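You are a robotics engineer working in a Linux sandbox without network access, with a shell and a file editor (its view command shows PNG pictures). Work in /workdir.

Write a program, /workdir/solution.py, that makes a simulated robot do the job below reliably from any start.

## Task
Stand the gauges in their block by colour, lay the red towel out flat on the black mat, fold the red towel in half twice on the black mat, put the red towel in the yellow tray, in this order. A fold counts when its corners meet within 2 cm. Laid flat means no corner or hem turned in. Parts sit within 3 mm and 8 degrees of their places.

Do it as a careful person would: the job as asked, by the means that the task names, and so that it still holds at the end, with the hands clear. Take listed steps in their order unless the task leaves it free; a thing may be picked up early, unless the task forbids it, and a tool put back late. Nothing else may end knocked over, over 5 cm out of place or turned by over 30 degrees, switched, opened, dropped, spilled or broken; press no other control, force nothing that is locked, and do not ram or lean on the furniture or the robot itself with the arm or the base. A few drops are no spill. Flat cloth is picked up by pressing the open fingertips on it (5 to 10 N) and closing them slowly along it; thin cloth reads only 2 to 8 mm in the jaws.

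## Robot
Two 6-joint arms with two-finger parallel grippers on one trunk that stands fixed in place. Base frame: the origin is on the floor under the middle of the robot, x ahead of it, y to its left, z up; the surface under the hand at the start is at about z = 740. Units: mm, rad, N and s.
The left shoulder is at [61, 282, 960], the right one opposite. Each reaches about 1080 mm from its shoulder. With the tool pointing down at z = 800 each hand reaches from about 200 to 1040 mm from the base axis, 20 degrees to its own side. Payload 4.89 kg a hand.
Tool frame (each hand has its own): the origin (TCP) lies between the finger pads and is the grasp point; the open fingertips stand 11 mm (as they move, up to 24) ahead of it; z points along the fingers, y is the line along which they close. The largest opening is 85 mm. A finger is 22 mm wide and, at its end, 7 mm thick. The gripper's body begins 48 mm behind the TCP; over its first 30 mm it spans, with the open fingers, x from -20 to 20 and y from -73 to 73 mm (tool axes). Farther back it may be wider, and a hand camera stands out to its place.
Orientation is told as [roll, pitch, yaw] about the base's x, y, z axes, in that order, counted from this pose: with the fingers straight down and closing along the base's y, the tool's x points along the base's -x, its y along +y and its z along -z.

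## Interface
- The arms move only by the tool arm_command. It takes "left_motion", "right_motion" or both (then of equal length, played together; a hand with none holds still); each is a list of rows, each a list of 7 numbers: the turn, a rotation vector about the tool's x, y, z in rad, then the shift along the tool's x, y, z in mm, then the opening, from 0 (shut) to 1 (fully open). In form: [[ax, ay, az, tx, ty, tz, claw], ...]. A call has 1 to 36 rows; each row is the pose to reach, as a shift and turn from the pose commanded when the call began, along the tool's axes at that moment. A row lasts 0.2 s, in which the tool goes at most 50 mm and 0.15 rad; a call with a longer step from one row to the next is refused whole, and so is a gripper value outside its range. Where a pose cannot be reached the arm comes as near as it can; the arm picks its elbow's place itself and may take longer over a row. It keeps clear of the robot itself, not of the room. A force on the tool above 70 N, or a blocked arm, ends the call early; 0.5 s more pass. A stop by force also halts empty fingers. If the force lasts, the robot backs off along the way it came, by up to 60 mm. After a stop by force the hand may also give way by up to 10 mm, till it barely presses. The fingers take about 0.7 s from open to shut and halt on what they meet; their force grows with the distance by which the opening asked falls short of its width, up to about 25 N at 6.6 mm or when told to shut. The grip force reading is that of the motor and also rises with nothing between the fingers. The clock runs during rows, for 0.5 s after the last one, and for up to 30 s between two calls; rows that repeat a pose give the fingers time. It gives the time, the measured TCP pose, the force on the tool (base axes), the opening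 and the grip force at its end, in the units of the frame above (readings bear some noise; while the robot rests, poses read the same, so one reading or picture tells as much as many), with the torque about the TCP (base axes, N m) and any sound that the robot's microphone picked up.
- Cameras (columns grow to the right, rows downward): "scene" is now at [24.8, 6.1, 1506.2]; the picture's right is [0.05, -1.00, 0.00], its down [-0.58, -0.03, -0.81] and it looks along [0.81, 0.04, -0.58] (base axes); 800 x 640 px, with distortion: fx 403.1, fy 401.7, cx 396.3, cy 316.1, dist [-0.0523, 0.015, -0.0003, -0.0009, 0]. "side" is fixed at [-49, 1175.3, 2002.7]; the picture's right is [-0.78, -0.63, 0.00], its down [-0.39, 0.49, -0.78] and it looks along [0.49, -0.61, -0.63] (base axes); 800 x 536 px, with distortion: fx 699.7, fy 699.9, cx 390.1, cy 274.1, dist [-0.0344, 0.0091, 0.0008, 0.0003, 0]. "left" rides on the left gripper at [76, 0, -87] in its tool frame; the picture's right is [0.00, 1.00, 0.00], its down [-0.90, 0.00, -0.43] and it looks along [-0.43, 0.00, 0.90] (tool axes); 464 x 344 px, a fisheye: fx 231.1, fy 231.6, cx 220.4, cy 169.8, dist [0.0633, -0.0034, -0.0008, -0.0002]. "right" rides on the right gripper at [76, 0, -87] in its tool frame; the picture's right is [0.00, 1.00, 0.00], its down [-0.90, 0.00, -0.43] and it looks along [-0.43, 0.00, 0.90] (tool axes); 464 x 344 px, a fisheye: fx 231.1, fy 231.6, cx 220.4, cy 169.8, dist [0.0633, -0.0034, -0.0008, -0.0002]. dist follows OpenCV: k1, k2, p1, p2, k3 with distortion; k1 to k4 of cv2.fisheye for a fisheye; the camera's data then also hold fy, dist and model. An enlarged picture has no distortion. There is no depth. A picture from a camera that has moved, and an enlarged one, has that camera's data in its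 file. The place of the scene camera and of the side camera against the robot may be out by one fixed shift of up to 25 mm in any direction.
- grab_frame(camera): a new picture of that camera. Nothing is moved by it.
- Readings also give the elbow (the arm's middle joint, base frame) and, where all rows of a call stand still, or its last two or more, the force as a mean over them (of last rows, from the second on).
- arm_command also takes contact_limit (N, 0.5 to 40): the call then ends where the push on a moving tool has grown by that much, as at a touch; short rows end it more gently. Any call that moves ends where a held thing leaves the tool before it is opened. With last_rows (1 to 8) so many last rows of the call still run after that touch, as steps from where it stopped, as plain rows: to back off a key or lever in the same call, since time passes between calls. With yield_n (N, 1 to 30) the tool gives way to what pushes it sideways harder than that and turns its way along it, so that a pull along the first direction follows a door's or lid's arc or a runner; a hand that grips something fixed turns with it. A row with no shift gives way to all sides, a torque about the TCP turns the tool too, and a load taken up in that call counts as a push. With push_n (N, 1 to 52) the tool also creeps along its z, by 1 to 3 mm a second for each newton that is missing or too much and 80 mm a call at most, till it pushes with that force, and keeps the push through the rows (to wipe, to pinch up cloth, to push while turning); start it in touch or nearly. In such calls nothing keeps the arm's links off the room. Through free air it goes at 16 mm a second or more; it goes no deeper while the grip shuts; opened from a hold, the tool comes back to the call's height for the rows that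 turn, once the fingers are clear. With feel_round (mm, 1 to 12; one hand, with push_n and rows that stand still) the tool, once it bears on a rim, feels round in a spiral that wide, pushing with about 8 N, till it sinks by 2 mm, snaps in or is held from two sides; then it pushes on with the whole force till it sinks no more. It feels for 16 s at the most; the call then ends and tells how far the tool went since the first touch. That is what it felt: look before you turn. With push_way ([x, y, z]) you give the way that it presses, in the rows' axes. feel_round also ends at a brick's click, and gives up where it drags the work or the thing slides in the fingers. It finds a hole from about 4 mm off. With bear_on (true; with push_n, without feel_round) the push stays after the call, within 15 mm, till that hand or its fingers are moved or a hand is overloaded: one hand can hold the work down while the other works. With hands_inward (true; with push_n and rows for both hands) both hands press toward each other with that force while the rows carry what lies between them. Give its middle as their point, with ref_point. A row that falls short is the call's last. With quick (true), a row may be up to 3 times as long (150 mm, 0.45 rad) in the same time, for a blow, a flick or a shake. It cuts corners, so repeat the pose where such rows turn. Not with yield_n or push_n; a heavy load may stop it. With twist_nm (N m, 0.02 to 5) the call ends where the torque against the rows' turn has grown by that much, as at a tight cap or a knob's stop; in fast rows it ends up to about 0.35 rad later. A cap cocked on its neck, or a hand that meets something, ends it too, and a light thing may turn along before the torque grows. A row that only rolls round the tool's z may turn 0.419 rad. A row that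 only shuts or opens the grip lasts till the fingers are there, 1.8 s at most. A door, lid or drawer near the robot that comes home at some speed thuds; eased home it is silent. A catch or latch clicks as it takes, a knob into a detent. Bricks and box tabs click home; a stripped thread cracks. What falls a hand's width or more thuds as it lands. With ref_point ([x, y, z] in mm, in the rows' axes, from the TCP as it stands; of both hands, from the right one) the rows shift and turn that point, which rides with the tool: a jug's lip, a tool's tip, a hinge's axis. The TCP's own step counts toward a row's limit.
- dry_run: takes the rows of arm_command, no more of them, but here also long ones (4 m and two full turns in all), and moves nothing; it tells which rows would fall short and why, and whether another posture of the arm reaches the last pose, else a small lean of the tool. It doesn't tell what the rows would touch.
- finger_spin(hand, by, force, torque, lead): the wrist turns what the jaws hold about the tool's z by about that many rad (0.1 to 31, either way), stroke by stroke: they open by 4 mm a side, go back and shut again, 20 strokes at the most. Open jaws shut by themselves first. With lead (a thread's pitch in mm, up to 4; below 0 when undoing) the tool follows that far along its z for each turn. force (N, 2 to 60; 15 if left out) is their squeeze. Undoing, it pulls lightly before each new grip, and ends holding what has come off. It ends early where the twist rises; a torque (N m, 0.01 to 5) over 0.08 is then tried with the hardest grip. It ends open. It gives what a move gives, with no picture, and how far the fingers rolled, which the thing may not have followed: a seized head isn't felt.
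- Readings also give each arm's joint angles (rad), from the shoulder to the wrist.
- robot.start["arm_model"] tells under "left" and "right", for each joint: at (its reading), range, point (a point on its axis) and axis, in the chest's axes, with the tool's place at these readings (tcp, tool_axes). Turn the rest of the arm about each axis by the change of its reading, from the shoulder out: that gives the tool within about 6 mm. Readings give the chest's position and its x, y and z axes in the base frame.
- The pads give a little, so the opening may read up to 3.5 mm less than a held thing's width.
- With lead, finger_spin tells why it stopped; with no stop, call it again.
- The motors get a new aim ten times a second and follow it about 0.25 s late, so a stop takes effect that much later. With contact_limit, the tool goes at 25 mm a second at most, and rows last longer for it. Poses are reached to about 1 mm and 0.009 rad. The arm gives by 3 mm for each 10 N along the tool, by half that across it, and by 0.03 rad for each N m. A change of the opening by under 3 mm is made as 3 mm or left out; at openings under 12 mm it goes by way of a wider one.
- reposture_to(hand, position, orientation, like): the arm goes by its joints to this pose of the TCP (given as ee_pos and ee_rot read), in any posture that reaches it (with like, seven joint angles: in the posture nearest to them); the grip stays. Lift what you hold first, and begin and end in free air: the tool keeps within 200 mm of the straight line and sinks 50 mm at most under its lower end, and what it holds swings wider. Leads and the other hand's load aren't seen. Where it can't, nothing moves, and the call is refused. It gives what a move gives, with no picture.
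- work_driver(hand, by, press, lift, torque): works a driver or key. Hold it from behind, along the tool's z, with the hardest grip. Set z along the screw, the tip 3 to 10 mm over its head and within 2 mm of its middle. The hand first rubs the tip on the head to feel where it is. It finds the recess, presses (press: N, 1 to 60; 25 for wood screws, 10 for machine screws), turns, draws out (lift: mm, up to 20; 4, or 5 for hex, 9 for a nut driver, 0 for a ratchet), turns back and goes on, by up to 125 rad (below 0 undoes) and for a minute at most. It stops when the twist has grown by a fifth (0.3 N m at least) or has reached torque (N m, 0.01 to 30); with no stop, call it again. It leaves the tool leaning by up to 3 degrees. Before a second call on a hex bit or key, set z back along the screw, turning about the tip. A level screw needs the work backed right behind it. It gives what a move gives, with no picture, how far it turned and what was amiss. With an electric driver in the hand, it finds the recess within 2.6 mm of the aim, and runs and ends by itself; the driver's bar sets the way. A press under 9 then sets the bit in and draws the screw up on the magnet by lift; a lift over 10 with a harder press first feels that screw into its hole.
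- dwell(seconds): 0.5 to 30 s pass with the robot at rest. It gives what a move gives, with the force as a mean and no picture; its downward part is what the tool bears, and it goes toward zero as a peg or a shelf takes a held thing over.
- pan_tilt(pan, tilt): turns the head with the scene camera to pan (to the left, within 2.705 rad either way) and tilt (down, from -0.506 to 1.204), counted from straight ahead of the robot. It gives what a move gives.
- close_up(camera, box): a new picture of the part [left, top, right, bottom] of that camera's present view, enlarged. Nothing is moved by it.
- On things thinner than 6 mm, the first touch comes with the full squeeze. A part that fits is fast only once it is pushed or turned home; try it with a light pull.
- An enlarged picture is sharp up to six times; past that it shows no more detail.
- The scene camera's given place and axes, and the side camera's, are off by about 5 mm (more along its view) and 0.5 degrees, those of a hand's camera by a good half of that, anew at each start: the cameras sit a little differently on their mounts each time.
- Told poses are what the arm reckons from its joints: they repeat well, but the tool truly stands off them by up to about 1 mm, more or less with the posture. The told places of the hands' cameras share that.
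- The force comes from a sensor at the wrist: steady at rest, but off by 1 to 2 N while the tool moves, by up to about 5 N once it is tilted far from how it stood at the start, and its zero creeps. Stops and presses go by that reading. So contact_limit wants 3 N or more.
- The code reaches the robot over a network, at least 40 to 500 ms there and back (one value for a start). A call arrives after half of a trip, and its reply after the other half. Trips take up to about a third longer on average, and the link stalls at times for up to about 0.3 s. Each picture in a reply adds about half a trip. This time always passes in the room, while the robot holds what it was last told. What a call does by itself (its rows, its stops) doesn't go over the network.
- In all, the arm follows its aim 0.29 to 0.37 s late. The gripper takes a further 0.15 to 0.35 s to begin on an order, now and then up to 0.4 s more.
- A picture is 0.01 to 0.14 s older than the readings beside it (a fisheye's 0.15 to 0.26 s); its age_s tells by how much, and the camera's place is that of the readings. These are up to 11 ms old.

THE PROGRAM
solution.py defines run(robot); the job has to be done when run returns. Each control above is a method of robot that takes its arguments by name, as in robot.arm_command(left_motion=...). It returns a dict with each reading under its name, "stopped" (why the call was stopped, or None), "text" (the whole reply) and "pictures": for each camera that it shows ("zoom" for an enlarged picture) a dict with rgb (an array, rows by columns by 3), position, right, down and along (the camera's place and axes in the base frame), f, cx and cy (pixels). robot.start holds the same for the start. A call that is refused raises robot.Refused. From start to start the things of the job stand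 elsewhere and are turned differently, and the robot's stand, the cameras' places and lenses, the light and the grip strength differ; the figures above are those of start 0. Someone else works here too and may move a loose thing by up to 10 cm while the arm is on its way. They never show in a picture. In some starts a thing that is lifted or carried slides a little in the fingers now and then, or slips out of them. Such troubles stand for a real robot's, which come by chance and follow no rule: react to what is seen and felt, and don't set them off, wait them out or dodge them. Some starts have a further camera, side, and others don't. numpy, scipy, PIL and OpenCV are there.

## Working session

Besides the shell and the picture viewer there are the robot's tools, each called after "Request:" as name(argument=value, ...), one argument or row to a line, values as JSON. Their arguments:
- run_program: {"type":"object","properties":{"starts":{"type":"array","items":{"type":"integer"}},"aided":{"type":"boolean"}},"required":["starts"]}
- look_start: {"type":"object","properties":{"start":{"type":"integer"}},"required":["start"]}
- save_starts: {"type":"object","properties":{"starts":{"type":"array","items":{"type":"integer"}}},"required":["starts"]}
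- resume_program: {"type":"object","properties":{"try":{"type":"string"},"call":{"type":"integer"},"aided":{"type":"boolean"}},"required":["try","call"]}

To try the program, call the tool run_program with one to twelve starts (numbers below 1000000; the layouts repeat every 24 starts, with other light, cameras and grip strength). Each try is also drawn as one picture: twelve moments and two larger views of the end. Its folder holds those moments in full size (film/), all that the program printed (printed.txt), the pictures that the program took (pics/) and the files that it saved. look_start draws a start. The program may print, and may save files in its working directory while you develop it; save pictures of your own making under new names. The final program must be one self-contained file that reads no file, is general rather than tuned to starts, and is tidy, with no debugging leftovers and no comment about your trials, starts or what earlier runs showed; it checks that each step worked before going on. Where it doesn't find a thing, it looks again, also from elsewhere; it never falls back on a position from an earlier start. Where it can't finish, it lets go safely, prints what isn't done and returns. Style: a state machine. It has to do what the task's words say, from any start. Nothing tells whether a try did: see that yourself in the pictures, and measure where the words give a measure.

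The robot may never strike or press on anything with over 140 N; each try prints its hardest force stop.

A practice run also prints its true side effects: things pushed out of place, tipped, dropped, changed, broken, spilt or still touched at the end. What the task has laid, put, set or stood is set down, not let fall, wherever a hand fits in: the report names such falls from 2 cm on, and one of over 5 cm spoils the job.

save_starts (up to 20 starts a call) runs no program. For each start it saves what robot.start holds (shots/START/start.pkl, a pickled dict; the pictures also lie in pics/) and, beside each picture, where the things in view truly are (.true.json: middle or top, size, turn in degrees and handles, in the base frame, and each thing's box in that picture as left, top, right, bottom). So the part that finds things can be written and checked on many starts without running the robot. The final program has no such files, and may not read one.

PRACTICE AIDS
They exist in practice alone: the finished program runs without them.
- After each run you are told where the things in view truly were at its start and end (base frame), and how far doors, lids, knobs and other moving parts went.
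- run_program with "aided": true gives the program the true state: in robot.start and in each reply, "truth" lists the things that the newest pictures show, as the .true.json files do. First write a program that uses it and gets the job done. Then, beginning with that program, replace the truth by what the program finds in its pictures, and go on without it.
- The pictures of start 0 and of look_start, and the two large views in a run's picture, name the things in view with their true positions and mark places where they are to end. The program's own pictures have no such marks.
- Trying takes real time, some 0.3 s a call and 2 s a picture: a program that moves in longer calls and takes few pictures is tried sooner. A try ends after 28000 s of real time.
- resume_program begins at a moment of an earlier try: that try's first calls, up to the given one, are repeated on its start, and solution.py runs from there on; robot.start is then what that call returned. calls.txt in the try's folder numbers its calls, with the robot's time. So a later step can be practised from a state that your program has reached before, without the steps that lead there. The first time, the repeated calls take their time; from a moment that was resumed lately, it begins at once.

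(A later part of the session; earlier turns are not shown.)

View /tmp/a.png

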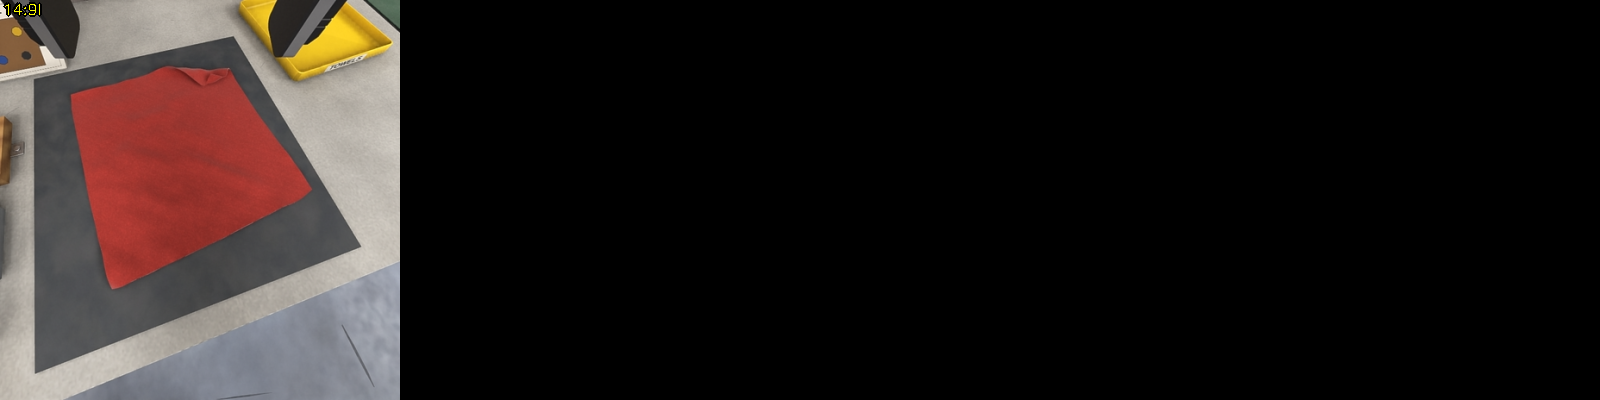

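```bash
cd /workdir; ls; ls src dev; wc -l src/*
```

```text
__pycache__
dev
pics
runs
shots
solution.py
src
start0
dev:
b1.py
b2.py
b3.py
build.sh
c1.py
calls.py
cat.py
geo.py
m0.png
m1.png
m1.py
m2.py
m3.py
p1.py
recs.py
strip.py
tl.sh
truths.txt
v.png

src:
10_base.py
20_gauge_vision.py
30_gauge_work.py
40_towel_vision.py
50_towel_work.py
dev_hook.py
x1.py
x2.py
x3.py
x4.py
x5.py
x6.py
x7.py
x8.py
xlib.py
  401 src/10_base.py
  277 src/20_gauge_vision.py
  395 src/30_gauge_work.py
   72 src/40_towel_vision.py
  251 src/50_towel_work.py
   43 src/dev_hook.py
   43 src/x1.py
   30 src/x2.py
   14 src/x3.py
   61 src/x4.py
   56 src/x5.py
   22 src/x6.py
   30 src/x7.py
    6 src/x8.py
    8 src/xlib.py
 1709 total
```

```bash
cd /workdir; cat src/10_base.py; cat src/40_towel_vision.py
```

```text
import numpy as np
import cv2
from scipy import ndimage, optimize
from scipy.spatial.transform import Rotation

TABLE = 740.0
HANDS = ("left", "right")
SIDE = {"left": 1.0, "right": -1.0}
UP = np.array([0.0, 0.0, 1.0])
TOOL_DOWN = np.diag([-1.0, 1.0, -1.0])
FULL_OPEN = 85.0
CAMERA = np.array([76.0, 0.0, -87.0])
CAMERA_AXES = np.array([[0.0, -0.902, -0.4317], [1.0, 0.0, 0.0], [0.0, -0.4317, 0.902]])
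HOLD = (None, None, None)

# Hue, its spread, and the saturations between which a pixel begins to count.
HUES = {"red": (1, 8, 0.2, 0.55), "orange": (23, 4.5, 0.35, 0.68), "yellow": (48, 6, 0.25, 0.6),
        "green": (135, 20, 0.15, 0.45), "blue": (222, 14, 0.25, 0.52), "wood": (32.5, 5, 0.25, 0.42),
        "stand": (215, 35, 0.03, 0.08), "towel": (1, 12, 0.08, 0.42)}


class Failed(Exception):
    """A step that could not be brought to its end."""


# ---------------------------------------------------------------- geometry

def vec(*parts):
    return np.hstack(parts).astype(float)


def unit(v):
    v = np.asarray(v, float)
    return v / (np.linalg.norm(v, axis=-1, keepdims=True) + 1e-12)


def norm(v):
    return np.linalg.norm(v, axis=-1)


def wrap(angle, period=2 * np.pi):
    return (angle + period / 2) % period - period / 2


def heading(v):
    return float(np.arctan2(v[1], v[0]))


def way(angle):
    return np.array([np.cos(angle), np.sin(angle), 0.0])


def turn(axis, angle):
    return Rotation.from_rotvec(np.asarray(axis, float) * angle).as_matrix()


def turn_between(a, b):
    return Rotation.from_matrix(a.T @ b).as_rotvec()


def tool(yaw=0.0, lean=0.0):
    """Tool axes: turned by yaw, the fingers leaning by lean towards the heading yaw."""
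    return turn(UP, yaw) @ turn([0, 1, 0], -lean) @ TOOL_DOWN


def split(axes):
    """Tool axes as a yaw and a swing (a rotation vector) away from straight down."""
    pivot = np.cross(-UP, axes[:, 2])
    swing = unit(pivot) * np.arctan2(norm(pivot), -axes[2, 2])
    return heading(-(turn(swing, -1) @ axes)[:, 0]), swing


def tip_ahead(width):
    """How far the fingertips stand ahead of the TCP at this opening."""
    sine = -0.096 + width / 114.3
    return 11.0 + 57.15 * (np.sqrt(1 - sine ** 2) - 0.766)


def arm_posture(hand, place, axes):
    """The arm's heading, the reach that it has to spare (mm), and the places of its wrist joints."""
    base = vec(60, 420 * SIDE[hand], 960)
    wrist = place - 242 * axes[:, 2]
    out = (wrist - base)[:2]
    bearing = heading(out) + np.arcsin(np.clip(134 * SIDE[hand] / norm(out), -1, 1))
    across = way(bearing + np.pi / 2)
    link = unit(np.cross(axes[:, 2], across))
    joint = wrist - 100 * link
    stretch = np.hypot((joint - base) @ way(bearing), joint[2] - base[2])
    roll = np.arctan2(link @ axes[:, 1], -link @ axes[:, 0])
    spare = min(816 - stretch, stretch - 200, (3.03 - abs(roll)) * 300, (0.92 - abs(axes[:, 2] @ across)) * 500)
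    return bearing, spare, np.array([wrist, joint, joint + across * SIDE[hand] * 127])


def spare_reach(hand, place, axes):
    return arm_posture(hand, place, axes)[1]


def within_reach(hand, place, axes):
    """The place, drawn towards the shoulder as far as the arm's length demands."""
    inwards = unit(vec((60, 420 * SIDE[hand]) - place[:2], 0))
    for _ in range(40):
        if spare_reach(hand, place, axes) > 3 or spare_reach(hand, place + inwards, axes) <= spare_reach(hand, place, axes):
            break
        place = place + inwards * 4
    return place


def hand_points(width):
    """Points on the skin of the gripper and its camera, in the tool frame."""
    tip, inner, points = tip_ahead(width), width / 2, []
    for back in (0, 5, 10, 15, 20, 26, 32, 38, 46, 54, 62):
        outer = np.interp(back, (0, 18, 38, 66), (inner + 7.5, inner + 9, inner + 16, 70))
        half = np.interp(back, (20, 38, 54), (11, 14, 20))
        for y in np.linspace(inner, outer, 2 + int((outer - inner) / 14)):
            points += [(x, y * s, tip - back) for x in np.linspace(-half, half, 5) for s in (1, -1)]
    points += [(x, y, z) for x in (-20, 0, 20) for y in np.linspace(-73, 73, 13) for z in (-48, -63, -78)]
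    points += [way(a) * 43 + UP * z for a in np.arange(16) * np.pi / 8 for z in range(-80, -200, -20)]
    points += [CAMERA + (x, y, z) for x in (-36, -18, 0, 20) for y in (-20, 0, 20) for z in (-24, -8, 10)]
    return np.array(points, float)


# ---------------------------------------------------------------- cameras

class Picture:
    """A picture with its camera model."""

    def __init__(self, data):
        self.rgb = np.ascontiguousarray(data["rgb"])
        self.place = np.array(data["position"], float)
        axes = np.array([data["right"], data["down"], data["along"]], float).T
        u, _, vt = np.linalg.svd(axes)
        self.axes = u @ vt
        self.focal = np.array([data["f"], data.get("fy", data["f"])], float)
        self.centre = np.array([data["cx"], data["cy"]], float)
        self.model = data.get("model") if data.get("dist") is not None else None
        self.dist = np.array(data["dist"], float) if self.model else None
        self.size = np.array(self.rgb.shape[1::-1])
        self.told = (self.place, self.axes)
        self.white = np.full(3, 140.0)
        self.maps = {}

    def mount(self, offset):
        """Correct the told pose by a shift and a turn in the camera's own axes."""
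        place, axes = self.told
        self.place = place + axes @ offset[:3]
        self.axes = axes @ Rotation.from_rotvec(offset[3:]).as_matrix()
        return self

    def pixel(self, points):
        x, y, z = np.moveaxis((np.asarray(points, float) - self.place) @ self.axes, -1, 0)
        if self.model == "fisheye":
            r = np.hypot(x, y) + 1e-9
            t = np.arctan2(r, z)
            scale = t * np.polyval(vec(self.dist[::-1], 1), t * t) / r
            u, v = x * scale, y * scale
        else:
            z = np.maximum(z, 1e-3)
            u, v = x / z, y / z
            if self.model:
                k1, k2, p1, p2, k3 = self.dist
                r2 = u * u + v * v
                s = 1 + r2 * (k1 + r2 * (k2 + r2 * k3))
                u, v = (u * s + 2 * p1 * u * v + p2 * (r2 + 2 * u * u),
                        v * s + p1 * (r2 + 2 * v * v) + 2 * p2 * u * v)
        return np.stack([u, v], -1) * self.focal + self.centre

    def ray(self, pixels):
        pixels = np.asarray(pixels, float)
        flat = (pixels.reshape(-1, 2) - self.centre) / self.focal
        if self.model == "fisheye":
            bent = norm(flat) + 1e-9
            t = bent.copy()
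            for _ in range(12):
                t = bent / np.polyval(vec(self.dist[::-1], 1), t * t)
            rays = np.c_[flat * (np.sin(t) / bent)[:, None], np.cos(t)]
        else:
            if self.model:
                flat = cv2.undistortPoints(flat[:, None], np.eye(3), self.dist)[:, 0]
            rays = unit(np.c_[flat, np.ones(len(flat))])
        return (rays @ self.axes.T).reshape(pixels.shape[:-1] + (3,))

    def on_level(self, pixels, z):
        rays = self.ray(pixels)
        return self.place + rays * ((z - self.place[2]) / np.minimum(rays[..., 2:], -1e-3))

    def shows(self, points, margin=0):
        at = self.pixel(points)
        return np.all((at >= margin) & (at <= self.size - 1 - margin), axis=-1)

    def read(self, image, points, outside=0.0):
        """The values of an image of this picture's size at points of the room."""
        at = self.pixel(points).astype(np.float32)
        flat = at.reshape(-1, 2)
        padded = np.pad(flat, ((0, -len(flat) % 256), (0, 0))).reshape(-1, 256, 2)
        values = cv2.remap(image, padded, None, cv2.INTER_LINEAR,
                           borderMode=cv2.BORDER_CONSTANT, borderValue=[outside] * 4)
        return values.reshape((-1,) + image.shape[2:])[:len(flat)].reshape(at.shape[:-1] + image.shape[2:])

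    def likeness(self, name):
        """For each pixel, from 0 to 1, how well it fits a named colour."""
        if "hsv" not in self.maps:
            balanced = cv2.GaussianBlur((self.rgb / self.white).astype(np.float32), (0, 0), 0.8)
            self.maps["hsv"] = cv2.split(cv2.cvtColor(balanced, cv2.COLOR_RGB2HSV))
        if name not in self.maps:
            hue, saturation, value = self.maps["hsv"]
            if name == "black":
                fit = ramp(np.log(value + 0.02), np.log(0.8), np.log(0.28)) * ramp(saturation, 0.5, 0.3)
            elif name == "mat":
                fit = ramp(value, 0.75, 0.6) * ramp(saturation, 0.4, 0.25)
            else:
                middle, spread, pale, full = HUES[name]
                fit = (ramp(abs(wrap(hue - middle, 360)), 1.7 * spread, spread)
                       * ramp(saturation, pale, full) * ramp(value, 0.1, 0.2))
                if name == "stand":
                    fit = fit * ramp(value, 0.65, 0.8) * ramp(saturation, 0.35, 0.25)
            self.maps[name] = fit.astype(np.float32)
        return self.maps[name]


def ramp(x, zero, one):
    return np.clip((x - zero) / (one - zero), 0, 1)


def level_grid(low, high, step, z):
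    """Points on a level; rows run along x and columns along y."""
    x, y = np.meshgrid(np.arange(low[0], high[0], step), np.arange(low[1], high[1], step), indexing="ij")
    return np.stack([x, y, np.full_like(x, z, dtype=float)], -1)


def find_edges(view, image, points, normals, reach):
    """How far along each normal the image falls off most steeply, and by how much."""
    steps = np.linspace(-reach, reach, 33)
    profiles = view.read(image, points[:, None] + normals[:, None] * steps[:, None], np.nan)
    fall = np.nan_to_num(-ndimage.gaussian_filter1d(profiles, 1.3, axis=1, order=1, mode="nearest"))
    best = np.clip((fall * (1 - 0.6 * (steps / reach) ** 2)).argmax(1), 1, 31)
    before, peak, after = (fall[np.arange(len(best)), best + k] for k in (-1, 0, 1))
    between = np.clip(0.5 * (after - before) / np.maximum(2 * peak - before - after, 1e-6), -1, 1)
    strength = np.clip(peak * max(3.3, 16.0 / reach), 0, 1)
    return steps[best] + between * reach / 16, strength


def solve_robustly(slopes, misses, weights, scale, damping):
    """Least squares in which misses far beyond scale count for little."""
    change, trust = np.zeros(slopes.shape[1]), weights
    for _ in range(5):
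        change = np.linalg.solve(slopes.T @ (slopes * trust[:, None]) + np.diag(damping),
                                 slopes.T @ (trust * misses))
        trust = weights / (1 + ((misses - slopes @ change) / scale) ** 2) ** 2
    return change, trust


# ---------------------------------------------------------------- the robot

class Rig:
    """The robot, moved by poses in the base frame."""

    def __init__(self, robot):
        self.robot = robot
        self.now = dict(robot.start)
        self.views = {name: Picture(data) for name, data in robot.start["pictures"].items()}
        self.seat = {name: np.zeros(6) for name in self.views}
        self.white = {name: np.full(3, 140.0) for name in self.views}
        self.aim = {h: self.measured(h) for h in HANDS}
        self.opening = {h: min(FULL_OPEN, self.width(h)) for h in HANDS}

    def call(self, control, **arguments):
        reply = getattr(self.robot, control)(**arguments)
        self.now.update({k: v for k, v in reply.items() if k != "pictures"})
        return reply

    def measured(self, hand):
        axes = Rotation.from_euler("xyz", self.now[hand + "_ee_rot"]).as_matrix() @ TOOL_DOWN
        return np.array(self.now[hand + "_ee_pos"], float), axes

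    def width(self, hand):
        return float(self.now[hand + "_grip_width"])

    def force(self, hand):
        return np.array(self.now[hand + "_wrist_force"], float)

    def joints(self, hand):
        return np.array(self.now[hand + "_joint angles"], float)

    def rows(self, paths, step, settle=0):
        """Cut paths of (place, axes, opening) into poses a row apart, in step for both hands."""
        last = {h: (*self.aim[h], self.opening[h]) for h in paths}
        poses = {h: [] for h in paths}
        for i in range(max(len(path) for path in paths.values())):
            goal, turns, count = {}, {}, 1
            for h, path in paths.items():
                given = path[min(i, len(path) - 1)]
                place, axes, opening = (old if new is None else new for old, new in zip(last[h], given))
                goal[h] = (place if given[0] is None else within_reach(h, place, axes), axes, opening)
                turns[h] = []
                for place, axes, _ in (last[h], goal[h]):
                    yaw, swing = split(axes)
                    bearing = arm_posture(h, place, axes)[0]
                    turns[h].append(vec(bearing + wrap(yaw - bearing), swing))
                change = turns[h][1] - turns[h][0]
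                count = max(count, norm(goal[h][0] - last[h][0]) / step,
                            (abs(change[0]) + norm(change[1:])) / 0.145)
            count = int(np.ceil(count - 1e-6))
            for h in paths:
                (p0, _, w0), (p1, _, w1), (t0, t1) = last[h], goal[h], turns[h]
                for share in np.arange(1, count + 1) / count:
                    t = t0 + (t1 - t0) * share
                    poses[h].append((p0 + (p1 - p0) * share, turn(t[1:], 1) @ tool(t[0]),
                                     w0 + (w1 - w0) * share))
            last = goal
        return {h: p + p[-1:] * settle for h, p in poses.items()}

    def play(self, poses, **options):
        """Send poses as rows; stop at the first call that ends early."""
        total = len(next(iter(poses.values())))
        for first in range(0, total, 36):
            motions = {}
            for h, track in poses.items():
                place, axes = self.aim[h]
                motions[h + "_motion"] = [
                    vec(turn_between(axes, a), axes.T @ (p - place),
                        np.clip(w / FULL_OPEN, 0, 1)).tolist()
                    for p, a, w in track[first:first + 36]]
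            reply = self.call("arm_command", **motions, **options)
            for h, track in poses.items():
                place, axes, self.opening[h] = track[first:first + 36][-1]
                got, got_axes = self.measured(h)
                strayed = norm(got - place) > 2.5 or norm(turn_between(axes, got_axes)) > 0.02
                self.aim[h] = (got, got_axes) if strayed or reply["stopped"] else (place, axes)
            if reply["stopped"]:
                break
        return reply

    def move(self, paths, step=48.0, settle=0, **options):
        return self.play(self.rows(paths, step, settle), **options)

    def go(self, hand, place=None, axes=None, opening=None, **options):
        return self.move({hand: [(place, axes, opening)]}, **options)

    def trim(self, hand, place, axes):
        """Come to a pose as exactly as the readings tell."""
        self.go(hand, place, axes, step=15, settle=2)
        if norm(self.measured(hand)[0] - place) > 0.4:
            self.aim[hand] = self.measured(hand)
            self.go(hand, place, axes, step=15, settle=2)

    def travel(self, hand, place, axes, opening=None, height=890.0, settle=1):
        """Go to a pose by way of a safe height."""
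        here = self.aim[hand][0]
        path = []
        if here[2] < height - 1:
            path += [(vec(here[:2], height), None, None)] * 2
        path.append((vec(place[:2], max(place[2], height)), axes, opening))
        if place[2] < height - 1:
            path += [HOLD, HOLD, (place, axes, opening)]
        return self.move({hand: path}, settle=settle)

    def squeeze(self, hand, opening, rows=5):
        return self.move({hand: [(None, None, opening)]}, settle=rows)

    def develop(self, camera, data):
        view = Picture(data).mount(self.seat[camera])
        view.white = self.white[camera]
        return view

    def look(self, camera):
        self.views[camera] = self.develop(camera, self.call("grab_frame", camera=camera)["pictures"][camera])
        return self.views[camera]

    def zoom(self, camera, points, margin=4):
        """An enlarged picture of these points of the room."""
        lens = self.views[camera]
        if camera in HANDS:
            place, axes = self.measured(camera)
            lens.told = (place + axes @ CAMERA, axes @ CAMERA_AXES)
            lens.mount(self.seat[camera])
        at = lens.pixel(points)
        low = np.clip(at.min(0) - margin, 0, lens.size - 41)
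        high = np.clip(at.max(0) + margin, low + 40, lens.size - 1)
        box = [int(b) for b in vec(low, high)]
        return self.develop(camera, self.call("close_up", camera=camera, box=box)["pictures"]["zoom"])

    def balance(self, camera, view, low, high):
        """Take the bare table top in this picture as grey."""
        grid = level_grid(low, high, 6, TABLE).reshape(-1, 3)
        colours = view.read(view.rgb, grid[view.shows(grid)]).astype(float)
        colours = colours[colours.min(1) > 0.72 * colours.max(1)]
        if len(colours) > 50:
            bright = colours.sum(1)
            self.white[camera] = np.median(colours[bright > 0.75 * np.percentile(bright, 85)], axis=0)
        view.white, view.maps = self.white[camera], {}


def viewpoint(target, distance, yaw=0.0, slant=0.0):
    """The tool pose from which its camera sees the target, clear of the fingers, at this slant."""
    axes = tool(yaw, slant - 0.2)
    sight = turn(UP, yaw) @ vec(np.sin(slant), 0, -np.cos(slant))
    return target - sight * distance - axes @ CAMERA, axes


def box_around(centre, half):
    return np.array([centre + np.array([x, y, z]) * half for x in (-1, 1) for y in (-1, 1) for z in (-1, 1)])


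# ---------------------------------------------------------------- seeing the towel

MAT_TOP = TABLE + 2.0


class Outline:
    """The towel's silhouette on the table as a closed line of points 1 mm apart, anticlockwise."""

    def __init__(self, view, low, high, z=MAT_TOP + 1):
        self.view, self.low, self.z = view, np.array(low, float), z
        grid = level_grid(low, high, 1.0, z)
        red = (view.read(view.likeness("towel"), grid) > 0.5).astype(np.uint8)
        red = cv2.morphologyEx(red, cv2.MORPH_CLOSE, np.ones((3, 3), np.uint8))
        lines = cv2.findContours(red, cv2.RETR_EXTERNAL, cv2.CHAIN_APPROX_NONE)[0]
        line = max(lines, key=cv2.contourArea, default=None)
        self.area = 0.0 if line is None else cv2.contourArea(line)
        if self.area < 3000:
            raise Retry("the towel is not in sight")
        self.mask = cv2.drawContours(np.zeros_like(red), [line], -1, 1, -1)
        points = ndimage.gaussian_filter1d(line[:, 0, ::-1] + self.low, 1.2, axis=0, mode="wrap")
        if cv2.contourArea(points.astype(np.float32), True) < 0:
            points = points[::-1]
        run = vec(0, np.cumsum(norm(np.diff(points, axis=0))))
        marks = np.arange(0, run[-1], 1.0)
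        self.points = np.c_[np.interp(marks, run, points[:, 0]), np.interp(marks, run, points[:, 1]),
                            np.full(len(marks), z)]
        self.middle = grid[self.mask > 0].mean(0)

    def at(self, index):
        return self.points[np.asarray(index, int) % len(self.points)]

    def line(self, first, last):
        """A straight line through a stretch: a point, its direction from first to last, and the worst miss."""
        points = self.at(np.linspace(first, last, 24))
        centre = points.mean(0)
        along = np.linalg.svd(points - centre)[2][0]
        along = along * np.sign(along @ (points[-1] - points[0]))
        return centre, along, norm(np.cross(points - centre, along)).max()

    def straight_run(self, index, sense, tolerance=3.5):
        """How far the line runs straight from a point."""
        length = 20
        while length < 450 and self.line(index + sense * 6, index + sense * (length + 10))[2] < tolerance:
            length += 10
        return length

    def corners(self):
        """The places where the line turns outwards, the sharpest first."""
        index = np.arange(len(self.points))
        before, after = self.points - self.at(index - 22), self.at(index + 22) - self.points
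        bend = np.arctan2(np.cross(before, after)[:, 2], np.sum(before * after, 1))
        peaks = index[(bend > 0.6) & (bend == ndimage.maximum_filter1d(bend, 31, mode="wrap"))]
        return [Corner(self, i) for i in sorted(peaks, key=lambda i: -bend[i])]


class Corner:
    """A corner of the silhouette, with the directions of its two sides."""

    def __init__(self, outline, index):
        self.index = index
        fits = [outline.line(index + sense * 7, index + sense * 42) for sense in (1, -1)]
        (p, a, _), (q, b, _) = fits
        self.sides = np.array([a, b])
        self.angle = float(np.arccos(np.clip(a @ b, -1, 1)))
        self.inward = unit(a + b)
        meet = p + a * np.cross(q - p, b)[2] / max(np.cross(a, b)[2], 0.2)
        self.blunt = norm(meet - outline.at(index))
        self.place = meet if self.blunt < 6 else outline.at(index)
        self.runs = [outline.straight_run(index, sense) for sense in (1, -1)]
        self.flaw = abs(self.angle - np.pi / 2) / 0.25 + max(f[2] for f in fits) / 3 + self.blunt / 7
```

```bash
cd /workdir; cat src/50_towel_work.py; cat src/xlib.py src/x8.py src/dev_hook.py
```

```text
# ---------------------------------------------------------------- working with the towel

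MAT_HALF = 220.0
TOWEL_SIDE = 330.0
AHEAD = way(0.0)
LEFT = way(np.pi / 2)


def fingertips_at(hand, spot, yaw, opening=0.0, level=False, least=0.0):
    """The most upright pose that reaches a spot with the fingertips; level keeps both tips equally high."""
    outwards = unit(vec(spot[:2] - (60, 420 * SIDE[hand]), 0))
    towards = way(yaw) * np.sign(way(yaw) @ outwards) if level else outwards
    for lean in np.arange(least, 1.3, 0.04):
        axes = turn(np.cross(towards, UP), lean) @ tool(yaw)
        place = spot - axes[:, 2] * tip_ahead(opening) + UP * 11 * abs(axes[2, 0])
        if spare_reach(hand, place, axes) > 10:
            return place, axes
    raise Retry("a part of the towel is out of reach")


class TowelWork:
    """Spreads the towel on the mat, folds it twice and lays it in the tray."""

    def __init__(self, rig):
        self.rig = rig
        self.mat = None
        self.yaw = dict.fromkeys(HANDS, 0.0)

    # -- looking

    def park(self, *hands):
        rig = self.rig
        paths = {}
        for hand in hands:
            place = vec(560, self.mat[1] + SIDE[hand] * 480, 960)
            here = rig.aim[hand][0]
            if norm(here - place) > 10:
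                paths[hand] = [(vec(here[:2], max(here[2], 900)), None, None), (place, tool(), None)]
        if paths:
            rig.move(paths)

    def watch(self, hand, centre, half, distance):
        """The towel's outline as a hand's camera sees it from above."""
        yaw = 0.5 * heading(centre - (60, 420 * SIDE[hand], 0))
        for slant in np.arange(0.05, 0.9, 0.05):
            place, axes = viewpoint(centre, distance, yaw, slant)
            if spare_reach(hand, place, axes) > 8:
                break
        self.rig.travel(hand, place, axes, FULL_OPEN, settle=2)
        view = self.rig.zoom(hand, box_around(centre, vec(half, 0)))
        high = np.minimum(centre[:2] + half + 40, (1100, self.mat[1] + 250))
        outline = Outline(view, np.maximum(centre[:2] - half - 40, (540, -900)), high)
        log('outline', round(outline.area / TOWEL_SIDE ** 2, 3), [(c.place[:2].round().tolist(), round(float(c.flaw), 1), c.runs) for c in outline.corners()][:6], tnote())
        return outline

    def watch_mat(self):
        self.park("right")
        return self.watch("left", self.mat - AHEAD * 30, np.array([205, 225]), 450)

    # -- handling

    def holds(self, hand):
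        return self.rig.width(hand) > 0.5

    def move_tips(self, routes, step=30.0, settle=0, **options):
        """Move the closed fingertips of each hand through spots, at the yaw that is set for it."""
        paths = {hand: [(*fingertips_at(hand, spot, self.yaw[hand]), None) for spot in spots]
                 for hand, spots in routes.items()}
        reply = self.rig.move(paths, step, settle, **options)
        if not all(self.holds(hand) for hand in routes):
            raise Retry("the towel has slipped from the fingers")
        return reply

    def tips(self, hand):
        place, axes = self.rig.measured(hand)
        return place + axes[:, 2] * tip_ahead(0) - UP * 11 * abs(axes[2, 0])

    def pinch(self, hand, spot, line, opening, swing=0.0):
        """Press the open fingertips on the cloth and close them along a line; swing is the turn to follow."""
        rig = self.rig
        bearing = heading(spot - (60, 420 * SIDE[hand], 0))
        yaw = bearing - swing / 2 + wrap(heading(line) + np.pi / 2 - bearing + swing / 2, np.pi)
        place, axes = fingertips_at(hand, spot, yaw, opening, level=True)
        rig.travel(hand, place + UP * 12, axes, opening, height=850.0)
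        rig.go(hand, place - UP * 6, step=5, contact_limit=3.5)
        closing = [(None, None, opening * share) for share in vec(1, 1, np.linspace(1, 0, 9)[1:], 0, 0, 0)]
        rig.move({hand: closing}, push_n=7, push_way=(axes.T @ -UP).tolist())
        rig.aim[hand] = (rig.measured(hand)[0], axes)
        rig.go(hand, rig.aim[hand][0] + UP * 15, step=10, settle=1)
        self.yaw[hand] = yaw
        log('pinch', hand, spot, 'open', opening, 'lean', norm(split(axes)[1]), 'w', rig.width(hand), tnote())
        return self.holds(hand)

    def pinch_corner(self, hand, corner, swing=0.0, sizes=((20, 36),)):
        for inset, opening in sizes:
            if self.pinch(hand, corner.place + corner.inward * inset, corner.inward, opening, swing):
                return inset + opening / 2
        raise Retry("the fingers did not catch the towel's corner")

    def let_go(self, outwards):
        """Open the fingers just above the table and draw them off the cloth, each hand its own way."""
        rig = self.rig
        rig.move({hand: [(*fingertips_at(hand, vec(self.tips(hand)[:2], MAT_TOP + 6), self.yaw[hand]), None)]
                  for hand in outwards}, step=20)
        rig.move({hand: [(None, None, 40.0)] + [HOLD] * 4 + [(rig.aim[hand][0] + out * 30, None, None),
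                                                             (rig.aim[hand][0] + out * 40 + UP * 60, None, None)]
                  for hand, out in outwards.items()}, step=12)

    def trail(self, outline):
        """Hang the towel from its best corner and draw it over the mat, so that its far corner trails."""
        corner = min(outline.corners(), key=lambda c: c.flaw)
        self.park("left")
        self.pinch_corner("right", corner)
        y = self.mat[1]
        self.yaw["right"] = 0.0
        self.move_tips({"right": [vec(self.tips("right")[:2], 1180), vec(720, y + 110, 1180)]}, 40, 3)
        self.move_tips({"right": [vec(730, y + 20, 1055), vec(740, y - 130, 895), vec(750, y - 320, 770)]}, 25, 2)
        return corner.flaw < 1.5

    def take_far_hem(self):
        """With the left hand, pinch a hem some way from the trailing corner."""
        held = self.tips("right")
        outline = self.watch("left", vec(held[:2] + (0, 290), MAT_TOP), np.array([170, 190]), 400)
        reach = norm(outline.points - held)
        tail, options = reach.argmax(), []
        for sense in (1, -1):
            steps = np.arange(50, 150, 5)
            index = tail + sense * steps
            along = unit(outline.at(index + 15) - outline.at(index - 15))
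            crossing = norm(np.cross(along, unit(outline.at(index) - held)))
            good = np.cumprod(crossing > 0.45).sum()
            k = max(good - 4, 0)
            options.append((good + crossing[k], outline.at(index[k]), np.cross(UP, along[k])))
        _, point, inward = max(options, key=lambda o: o[0])
        if not self.pinch("left", point + inward * 17, inward, 40):
            raise Retry("the fingers did not catch the towel's hem")
        return norm(point - held) - 25

    def sweep(self, span, centre, course, step=25.0):
        """Carry the held edge, span wide, along a course of (x, z)."""
        self.move_tips({hand: [vec(x, centre + SIDE[hand] * span / 2, z) for x, z in course] for hand in HANDS},
                       step, 2)

    def raise_edge(self, span, centre, x, z, turns=(0.0, 0.0)):
        """Lift both hands and bring them side by side."""
        self.move_tips({hand: [vec(self.tips(hand)[:2], 880)] for hand in HANDS})
        for hand, angle in zip(HANDS, turns):
            self.yaw[hand] += angle
        self.sweep(span, centre, [(x, z)], 35)

    def open_out(self):
        """From one corner in the right hand, get the next corner into the left."""
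        span, centre = self.take_far_hem(), self.mat[1] - 90
        self.raise_edge(span, centre, 640, 1060)
        self.sweep(span, centre, [(640, 1020), (760, 920), (900, 810), (950, 775)])
        self.let_go({"left": LEFT})
        held = self.tips("right")
        outline = self.watch("left", vec(780, centre + 20, MAT_TOP), np.array([170, 190]), 400)
        corner = min(outline.corners(), key=lambda c: c.flaw + abs(norm(c.place - held) - TOWEL_SIDE + 25) / 25)
        self.pinch_corner("left", corner)
        self.raise_edge(220, self.mat[1], 640, 1095)
        span = self.stretch(220, self.mat[1], 640, 1095)
        self.sweep(span, self.mat[1], [(615, 1095), (625, 1040), (740, 945), (880, 820), (960, 765), (975, 755)])
        self.let_go({hand: AHEAD for hand in HANDS})

    def stretch(self, span, centre, x, z):
        """Draw the hands apart until the held edge is taut; returns how far apart they are."""
        self.move_tips({hand: [vec(x, centre + SIDE[hand] * 165, z)] for hand in HANDS}, 3, contact_limit=3)
        span = self.tips("left")[1] - self.tips("right")[1]
        log('stretched', span, self.rig.force('left'), self.rig.force('right'), self.rig.width('left'), self.rig.width('right'), tnote())
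        return span - 5

    def best_hem(self, outline):
        """Two corners with a hem between them, as (left, right), or None."""
        corners, pairs = outline.corners(), []
        for a in corners:
            for b in corners:
                length = norm(b.place - a.place)
                along = (b.place - a.place) / max(length, 1)
                if length > 200:
                    flaw = (max(a.flaw, b.flaw) + abs(length - TOWEL_SIDE + 5) / 30
                            + (norm(a.sides[0] - along) + norm(b.sides[1] + along)) / 0.7)
                    pairs.append((flaw, sorted((a, b), key=lambda c: -c.place[1])))
        flaw, pair = min(pairs, key=lambda p: p[0], default=(9, None))
        log('best hem', float(flaw))
        return pair if flaw < 2.6 else None

    def take_hem(self, pair, hems, body, skew=1.17, opening=36.0):
        """Pinch both corners of a hem, for laying it so that the towel lies towards body.

        Returns the turns that the hands have to make, and each grip's offset from its corner by then.
        """
        turns, offsets = [], []
        along = (opening / 2 + 3) * np.array([np.sin(skew), np.cos(skew)])
        along += 12 * np.cos(2 * skew) * np.array([np.cos(skew), -np.sin(skew)])
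        for hand, corner, other, goal in zip(HANDS, pair, pair[::-1], hems):
            old = np.array(sorted(corner.sides, key=lambda s: -s @ (other.place - corner.place)))
            new = np.array([goal, body])
            line, across = np.array([np.sin(skew), np.cos(skew)]), np.array([np.cos(skew), -np.sin(skew)])
            turns.append(wrap(heading(across @ new) - heading(across @ old)))
            if not self.pinch(hand, corner.place + along @ old, line @ old, opening, turns[-1]):
                raise Retry("the fingers did not catch the towel's corner")
            offsets.append((along + line * (opening / 2 - 3)) @ new)
        return turns, offsets

    def drop_corners(self):
        """Open both hands wide just above the cloth, and raise them."""
        rig = self.rig
        rig.move({hand: [(None, None, FULL_OPEN)] for hand in HANDS}, settle=6)
        log('opened', tnote())
        rig.move({hand: [(rig.aim[hand][0] + UP * 70, None, None)] for hand in HANDS}, step=20)

    def lay_out(self, pair, skew):
        """Hang the towel from a hem and draw it onto the mat towards the robot."""
        rig, y = self.rig, self.mat[1]
        self.park("left")
        turns, offsets = self.take_hem(pair, (-LEFT, LEFT), AHEAD, skew)
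        span = TOWEL_SIDE - norm(offsets[0] - offsets[1]) - 6
        self.raise_edge(span, y, 900, 1095, turns)
        log('hanging', span, rig.force('left'), rig.force('right'), tnote())
        rig.zoom('scene', box_around(vec(900, y, 930), np.array([0, 220, 200])))
        near = self.mat[0] - MAT_HALF + 25 + offsets[0][0]
        self.sweep(span, y, [(1020, 1095), (1010, 1040), (900, 945), (770, 825), (near + 30, 772), (near, 760)])
        log('laid', tnote())
        rig.zoom('scene', box_around(vec(720, y, 750), np.array([100, 200, 20])))
        self.drop_corners()

    def fold_towards_robot(self, outline, skew):
        rig = self.rig
        corners = sorted(outline.corners()[:4], key=lambda c: c.place[0])
        near, far = (sorted(pair, key=lambda c: -c.place[1]) for pair in (corners[:2], corners[2:]))
        hem = unit(near[1].place - near[0].place)
        self.park("left")
        turns, offsets = self.take_hem(far, (hem, -hem), np.cross(UP, hem), skew)
        starts = [self.tips(hand) for hand in HANDS]
        ends = [corner.place + offset for corner, offset in zip(near, offsets)]
        paths = {hand: [] for hand in HANDS}
        for share in np.linspace(0, 1, 13)[1:]:
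            for hand, start, end, angle in zip(HANDS, starts, ends, turns):
                spot = start + (end - start) * (1 - np.cos(share * np.pi)) / 2
                spot[1] = start[1] + (end[1] - start[1]) * min(1, 3 * share)
                spot[2] = MAT_TOP + 18 + 0.34 * norm(end - start) * np.sin(share * np.pi)
                paths[hand].append((*fingertips_at(hand, spot, self.yaw[hand] + angle * share), None))
        rig.move({h: p[:6] for h, p in paths.items()}, step=20)
        rig.zoom('scene', box_around(vec(800, self.mat[1], 780), np.array([160, 200, 50])))
        rig.move({h: p[6:] for h, p in paths.items()}, step=20, settle=2)
        log('folded', rig.width('left'), rig.width('right'), tnote())
        rig.zoom('scene', box_around(vec(720, self.mat[1], 750), np.array([100, 200, 20])))
        self.drop_corners()
def begin(robot):
    st=dict(robot.start); st['pictures']={c:robot.grab_frame(camera=c)['pictures'][c] for c in ('left','right')}
    robot.call=None; robot.pan_tilt(pan=0.0,tilt=0.66); st['pictures']['scene']=robot.grab_frame(camera='scene')['pictures']['scene']
    robot.start=st; rig=Rig(robot); w=TowelWork(rig); w.mat=np.array(truth(rig,'black mat')['top'],float)
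    return rig,w
def own(): return np.array(truth(None,'red towel')['own_corners'],float)
def tipshot(rig,h):
    p,a=rig.measured(h); return rig.zoom(h,box_around(p+a[:,2]*22,np.array([34,34,20])))
def run(robot):
    rig,w=begin(robot); w.park(*HANDS)
    o=w.watch_mat(); rig.balance('left',o.view,(600,-400),(1050,300)); o=w.watch_mat()
    pair=sorted(sorted(o.corners()[:4],key=lambda c:c.place[0])[:2],key=lambda c:-c.place[1])
    w.lay_out(pair,1.17); o=w.watch_mat()
    w.fold_towards_robot(o,1.17); o=w.watch_mat()


# ---- development only
import time as _time, pickle as _pickle, traceback as _tb, os as _os
_REC = []
_T0 = _time.time()
def log(*a):
    with open('log.txt', 'a') as f:
        f.write(f"[{_REC[-1]['n'] if _REC else 0} t={_REC[-1]['reply'].get('clock') if _REC else 0} w={_time.time()-_T0:.0f}] " + ' '.join(np.array2string(x, precision=2, suppress_small=True, separator=',').replace('\n', '') if isinstance(x, np.ndarray) else (f'{x:.2f}' if isinstance(x, float) else str(x)) for x in a) + '\n')
def truth(rig, name=None):
    for r in reversed(_REC):
        t = r['reply'].get('truth') or []
        t = t.get('things', []) if isinstance(t, dict) else t
        for x in t:
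            if x['name'] == name: return x
class _Spy:
    def __init__(s, robot):
        s._r = robot; s.start = robot.start; s.Refused = robot.Refused; s._keep('start', {}, robot.start)
    def _keep(s, name, args, reply):
        r = {k: v for k, v in reply.items() if k != 'pictures'}
        r['pictures'] = {c: {k: (cv2.imencode('.png', v)[1] if k == 'rgb' and _KEEP else None if k == 'rgb' else v) for k, v in p.items()} for c, p in reply.get('pictures', {}).items()}
        _REC.append(dict(n=len(_REC), name=name, args=args, reply=r, wall=_time.time() - _T0))
    def __getattr__(s, name):
        def f(**a):
            r = getattr(s._r, name)(**a); s._keep(name, a, r); return r
        return f
_KEEP = False
_run = run
def run(robot):
    try:
        _run(_Spy(robot))
    except Exception:
        log(_tb.format_exc()); print(_tb.format_exc()[-600:])
    finally:
        _pickle.dump(_REC, open('rec.pkl', 'wb'))
def describe(rig, g, colour=None):
    t = truth(rig, (colour or (g.colour if g else '')) + ' pin gauge')
    out = [] if g is None else [g.centre, 'tilt', float(np.degrees(g.tilt)), 'head', float(np.degrees(heading(g.axis))), 'score', float(g.score)]
    if t: out += ['| true', (g.centre - g.axis * 10 - t['centre']) if g else np.array(t['centre']), t['tilt']]
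    return out or [None]
def tnote():
    t = truth(None, 'red towel')
    return f"| {np.array(t['own_corners']).astype(int).tolist()} {t['lies_open']}".replace(', ', ',') if t else ''
```

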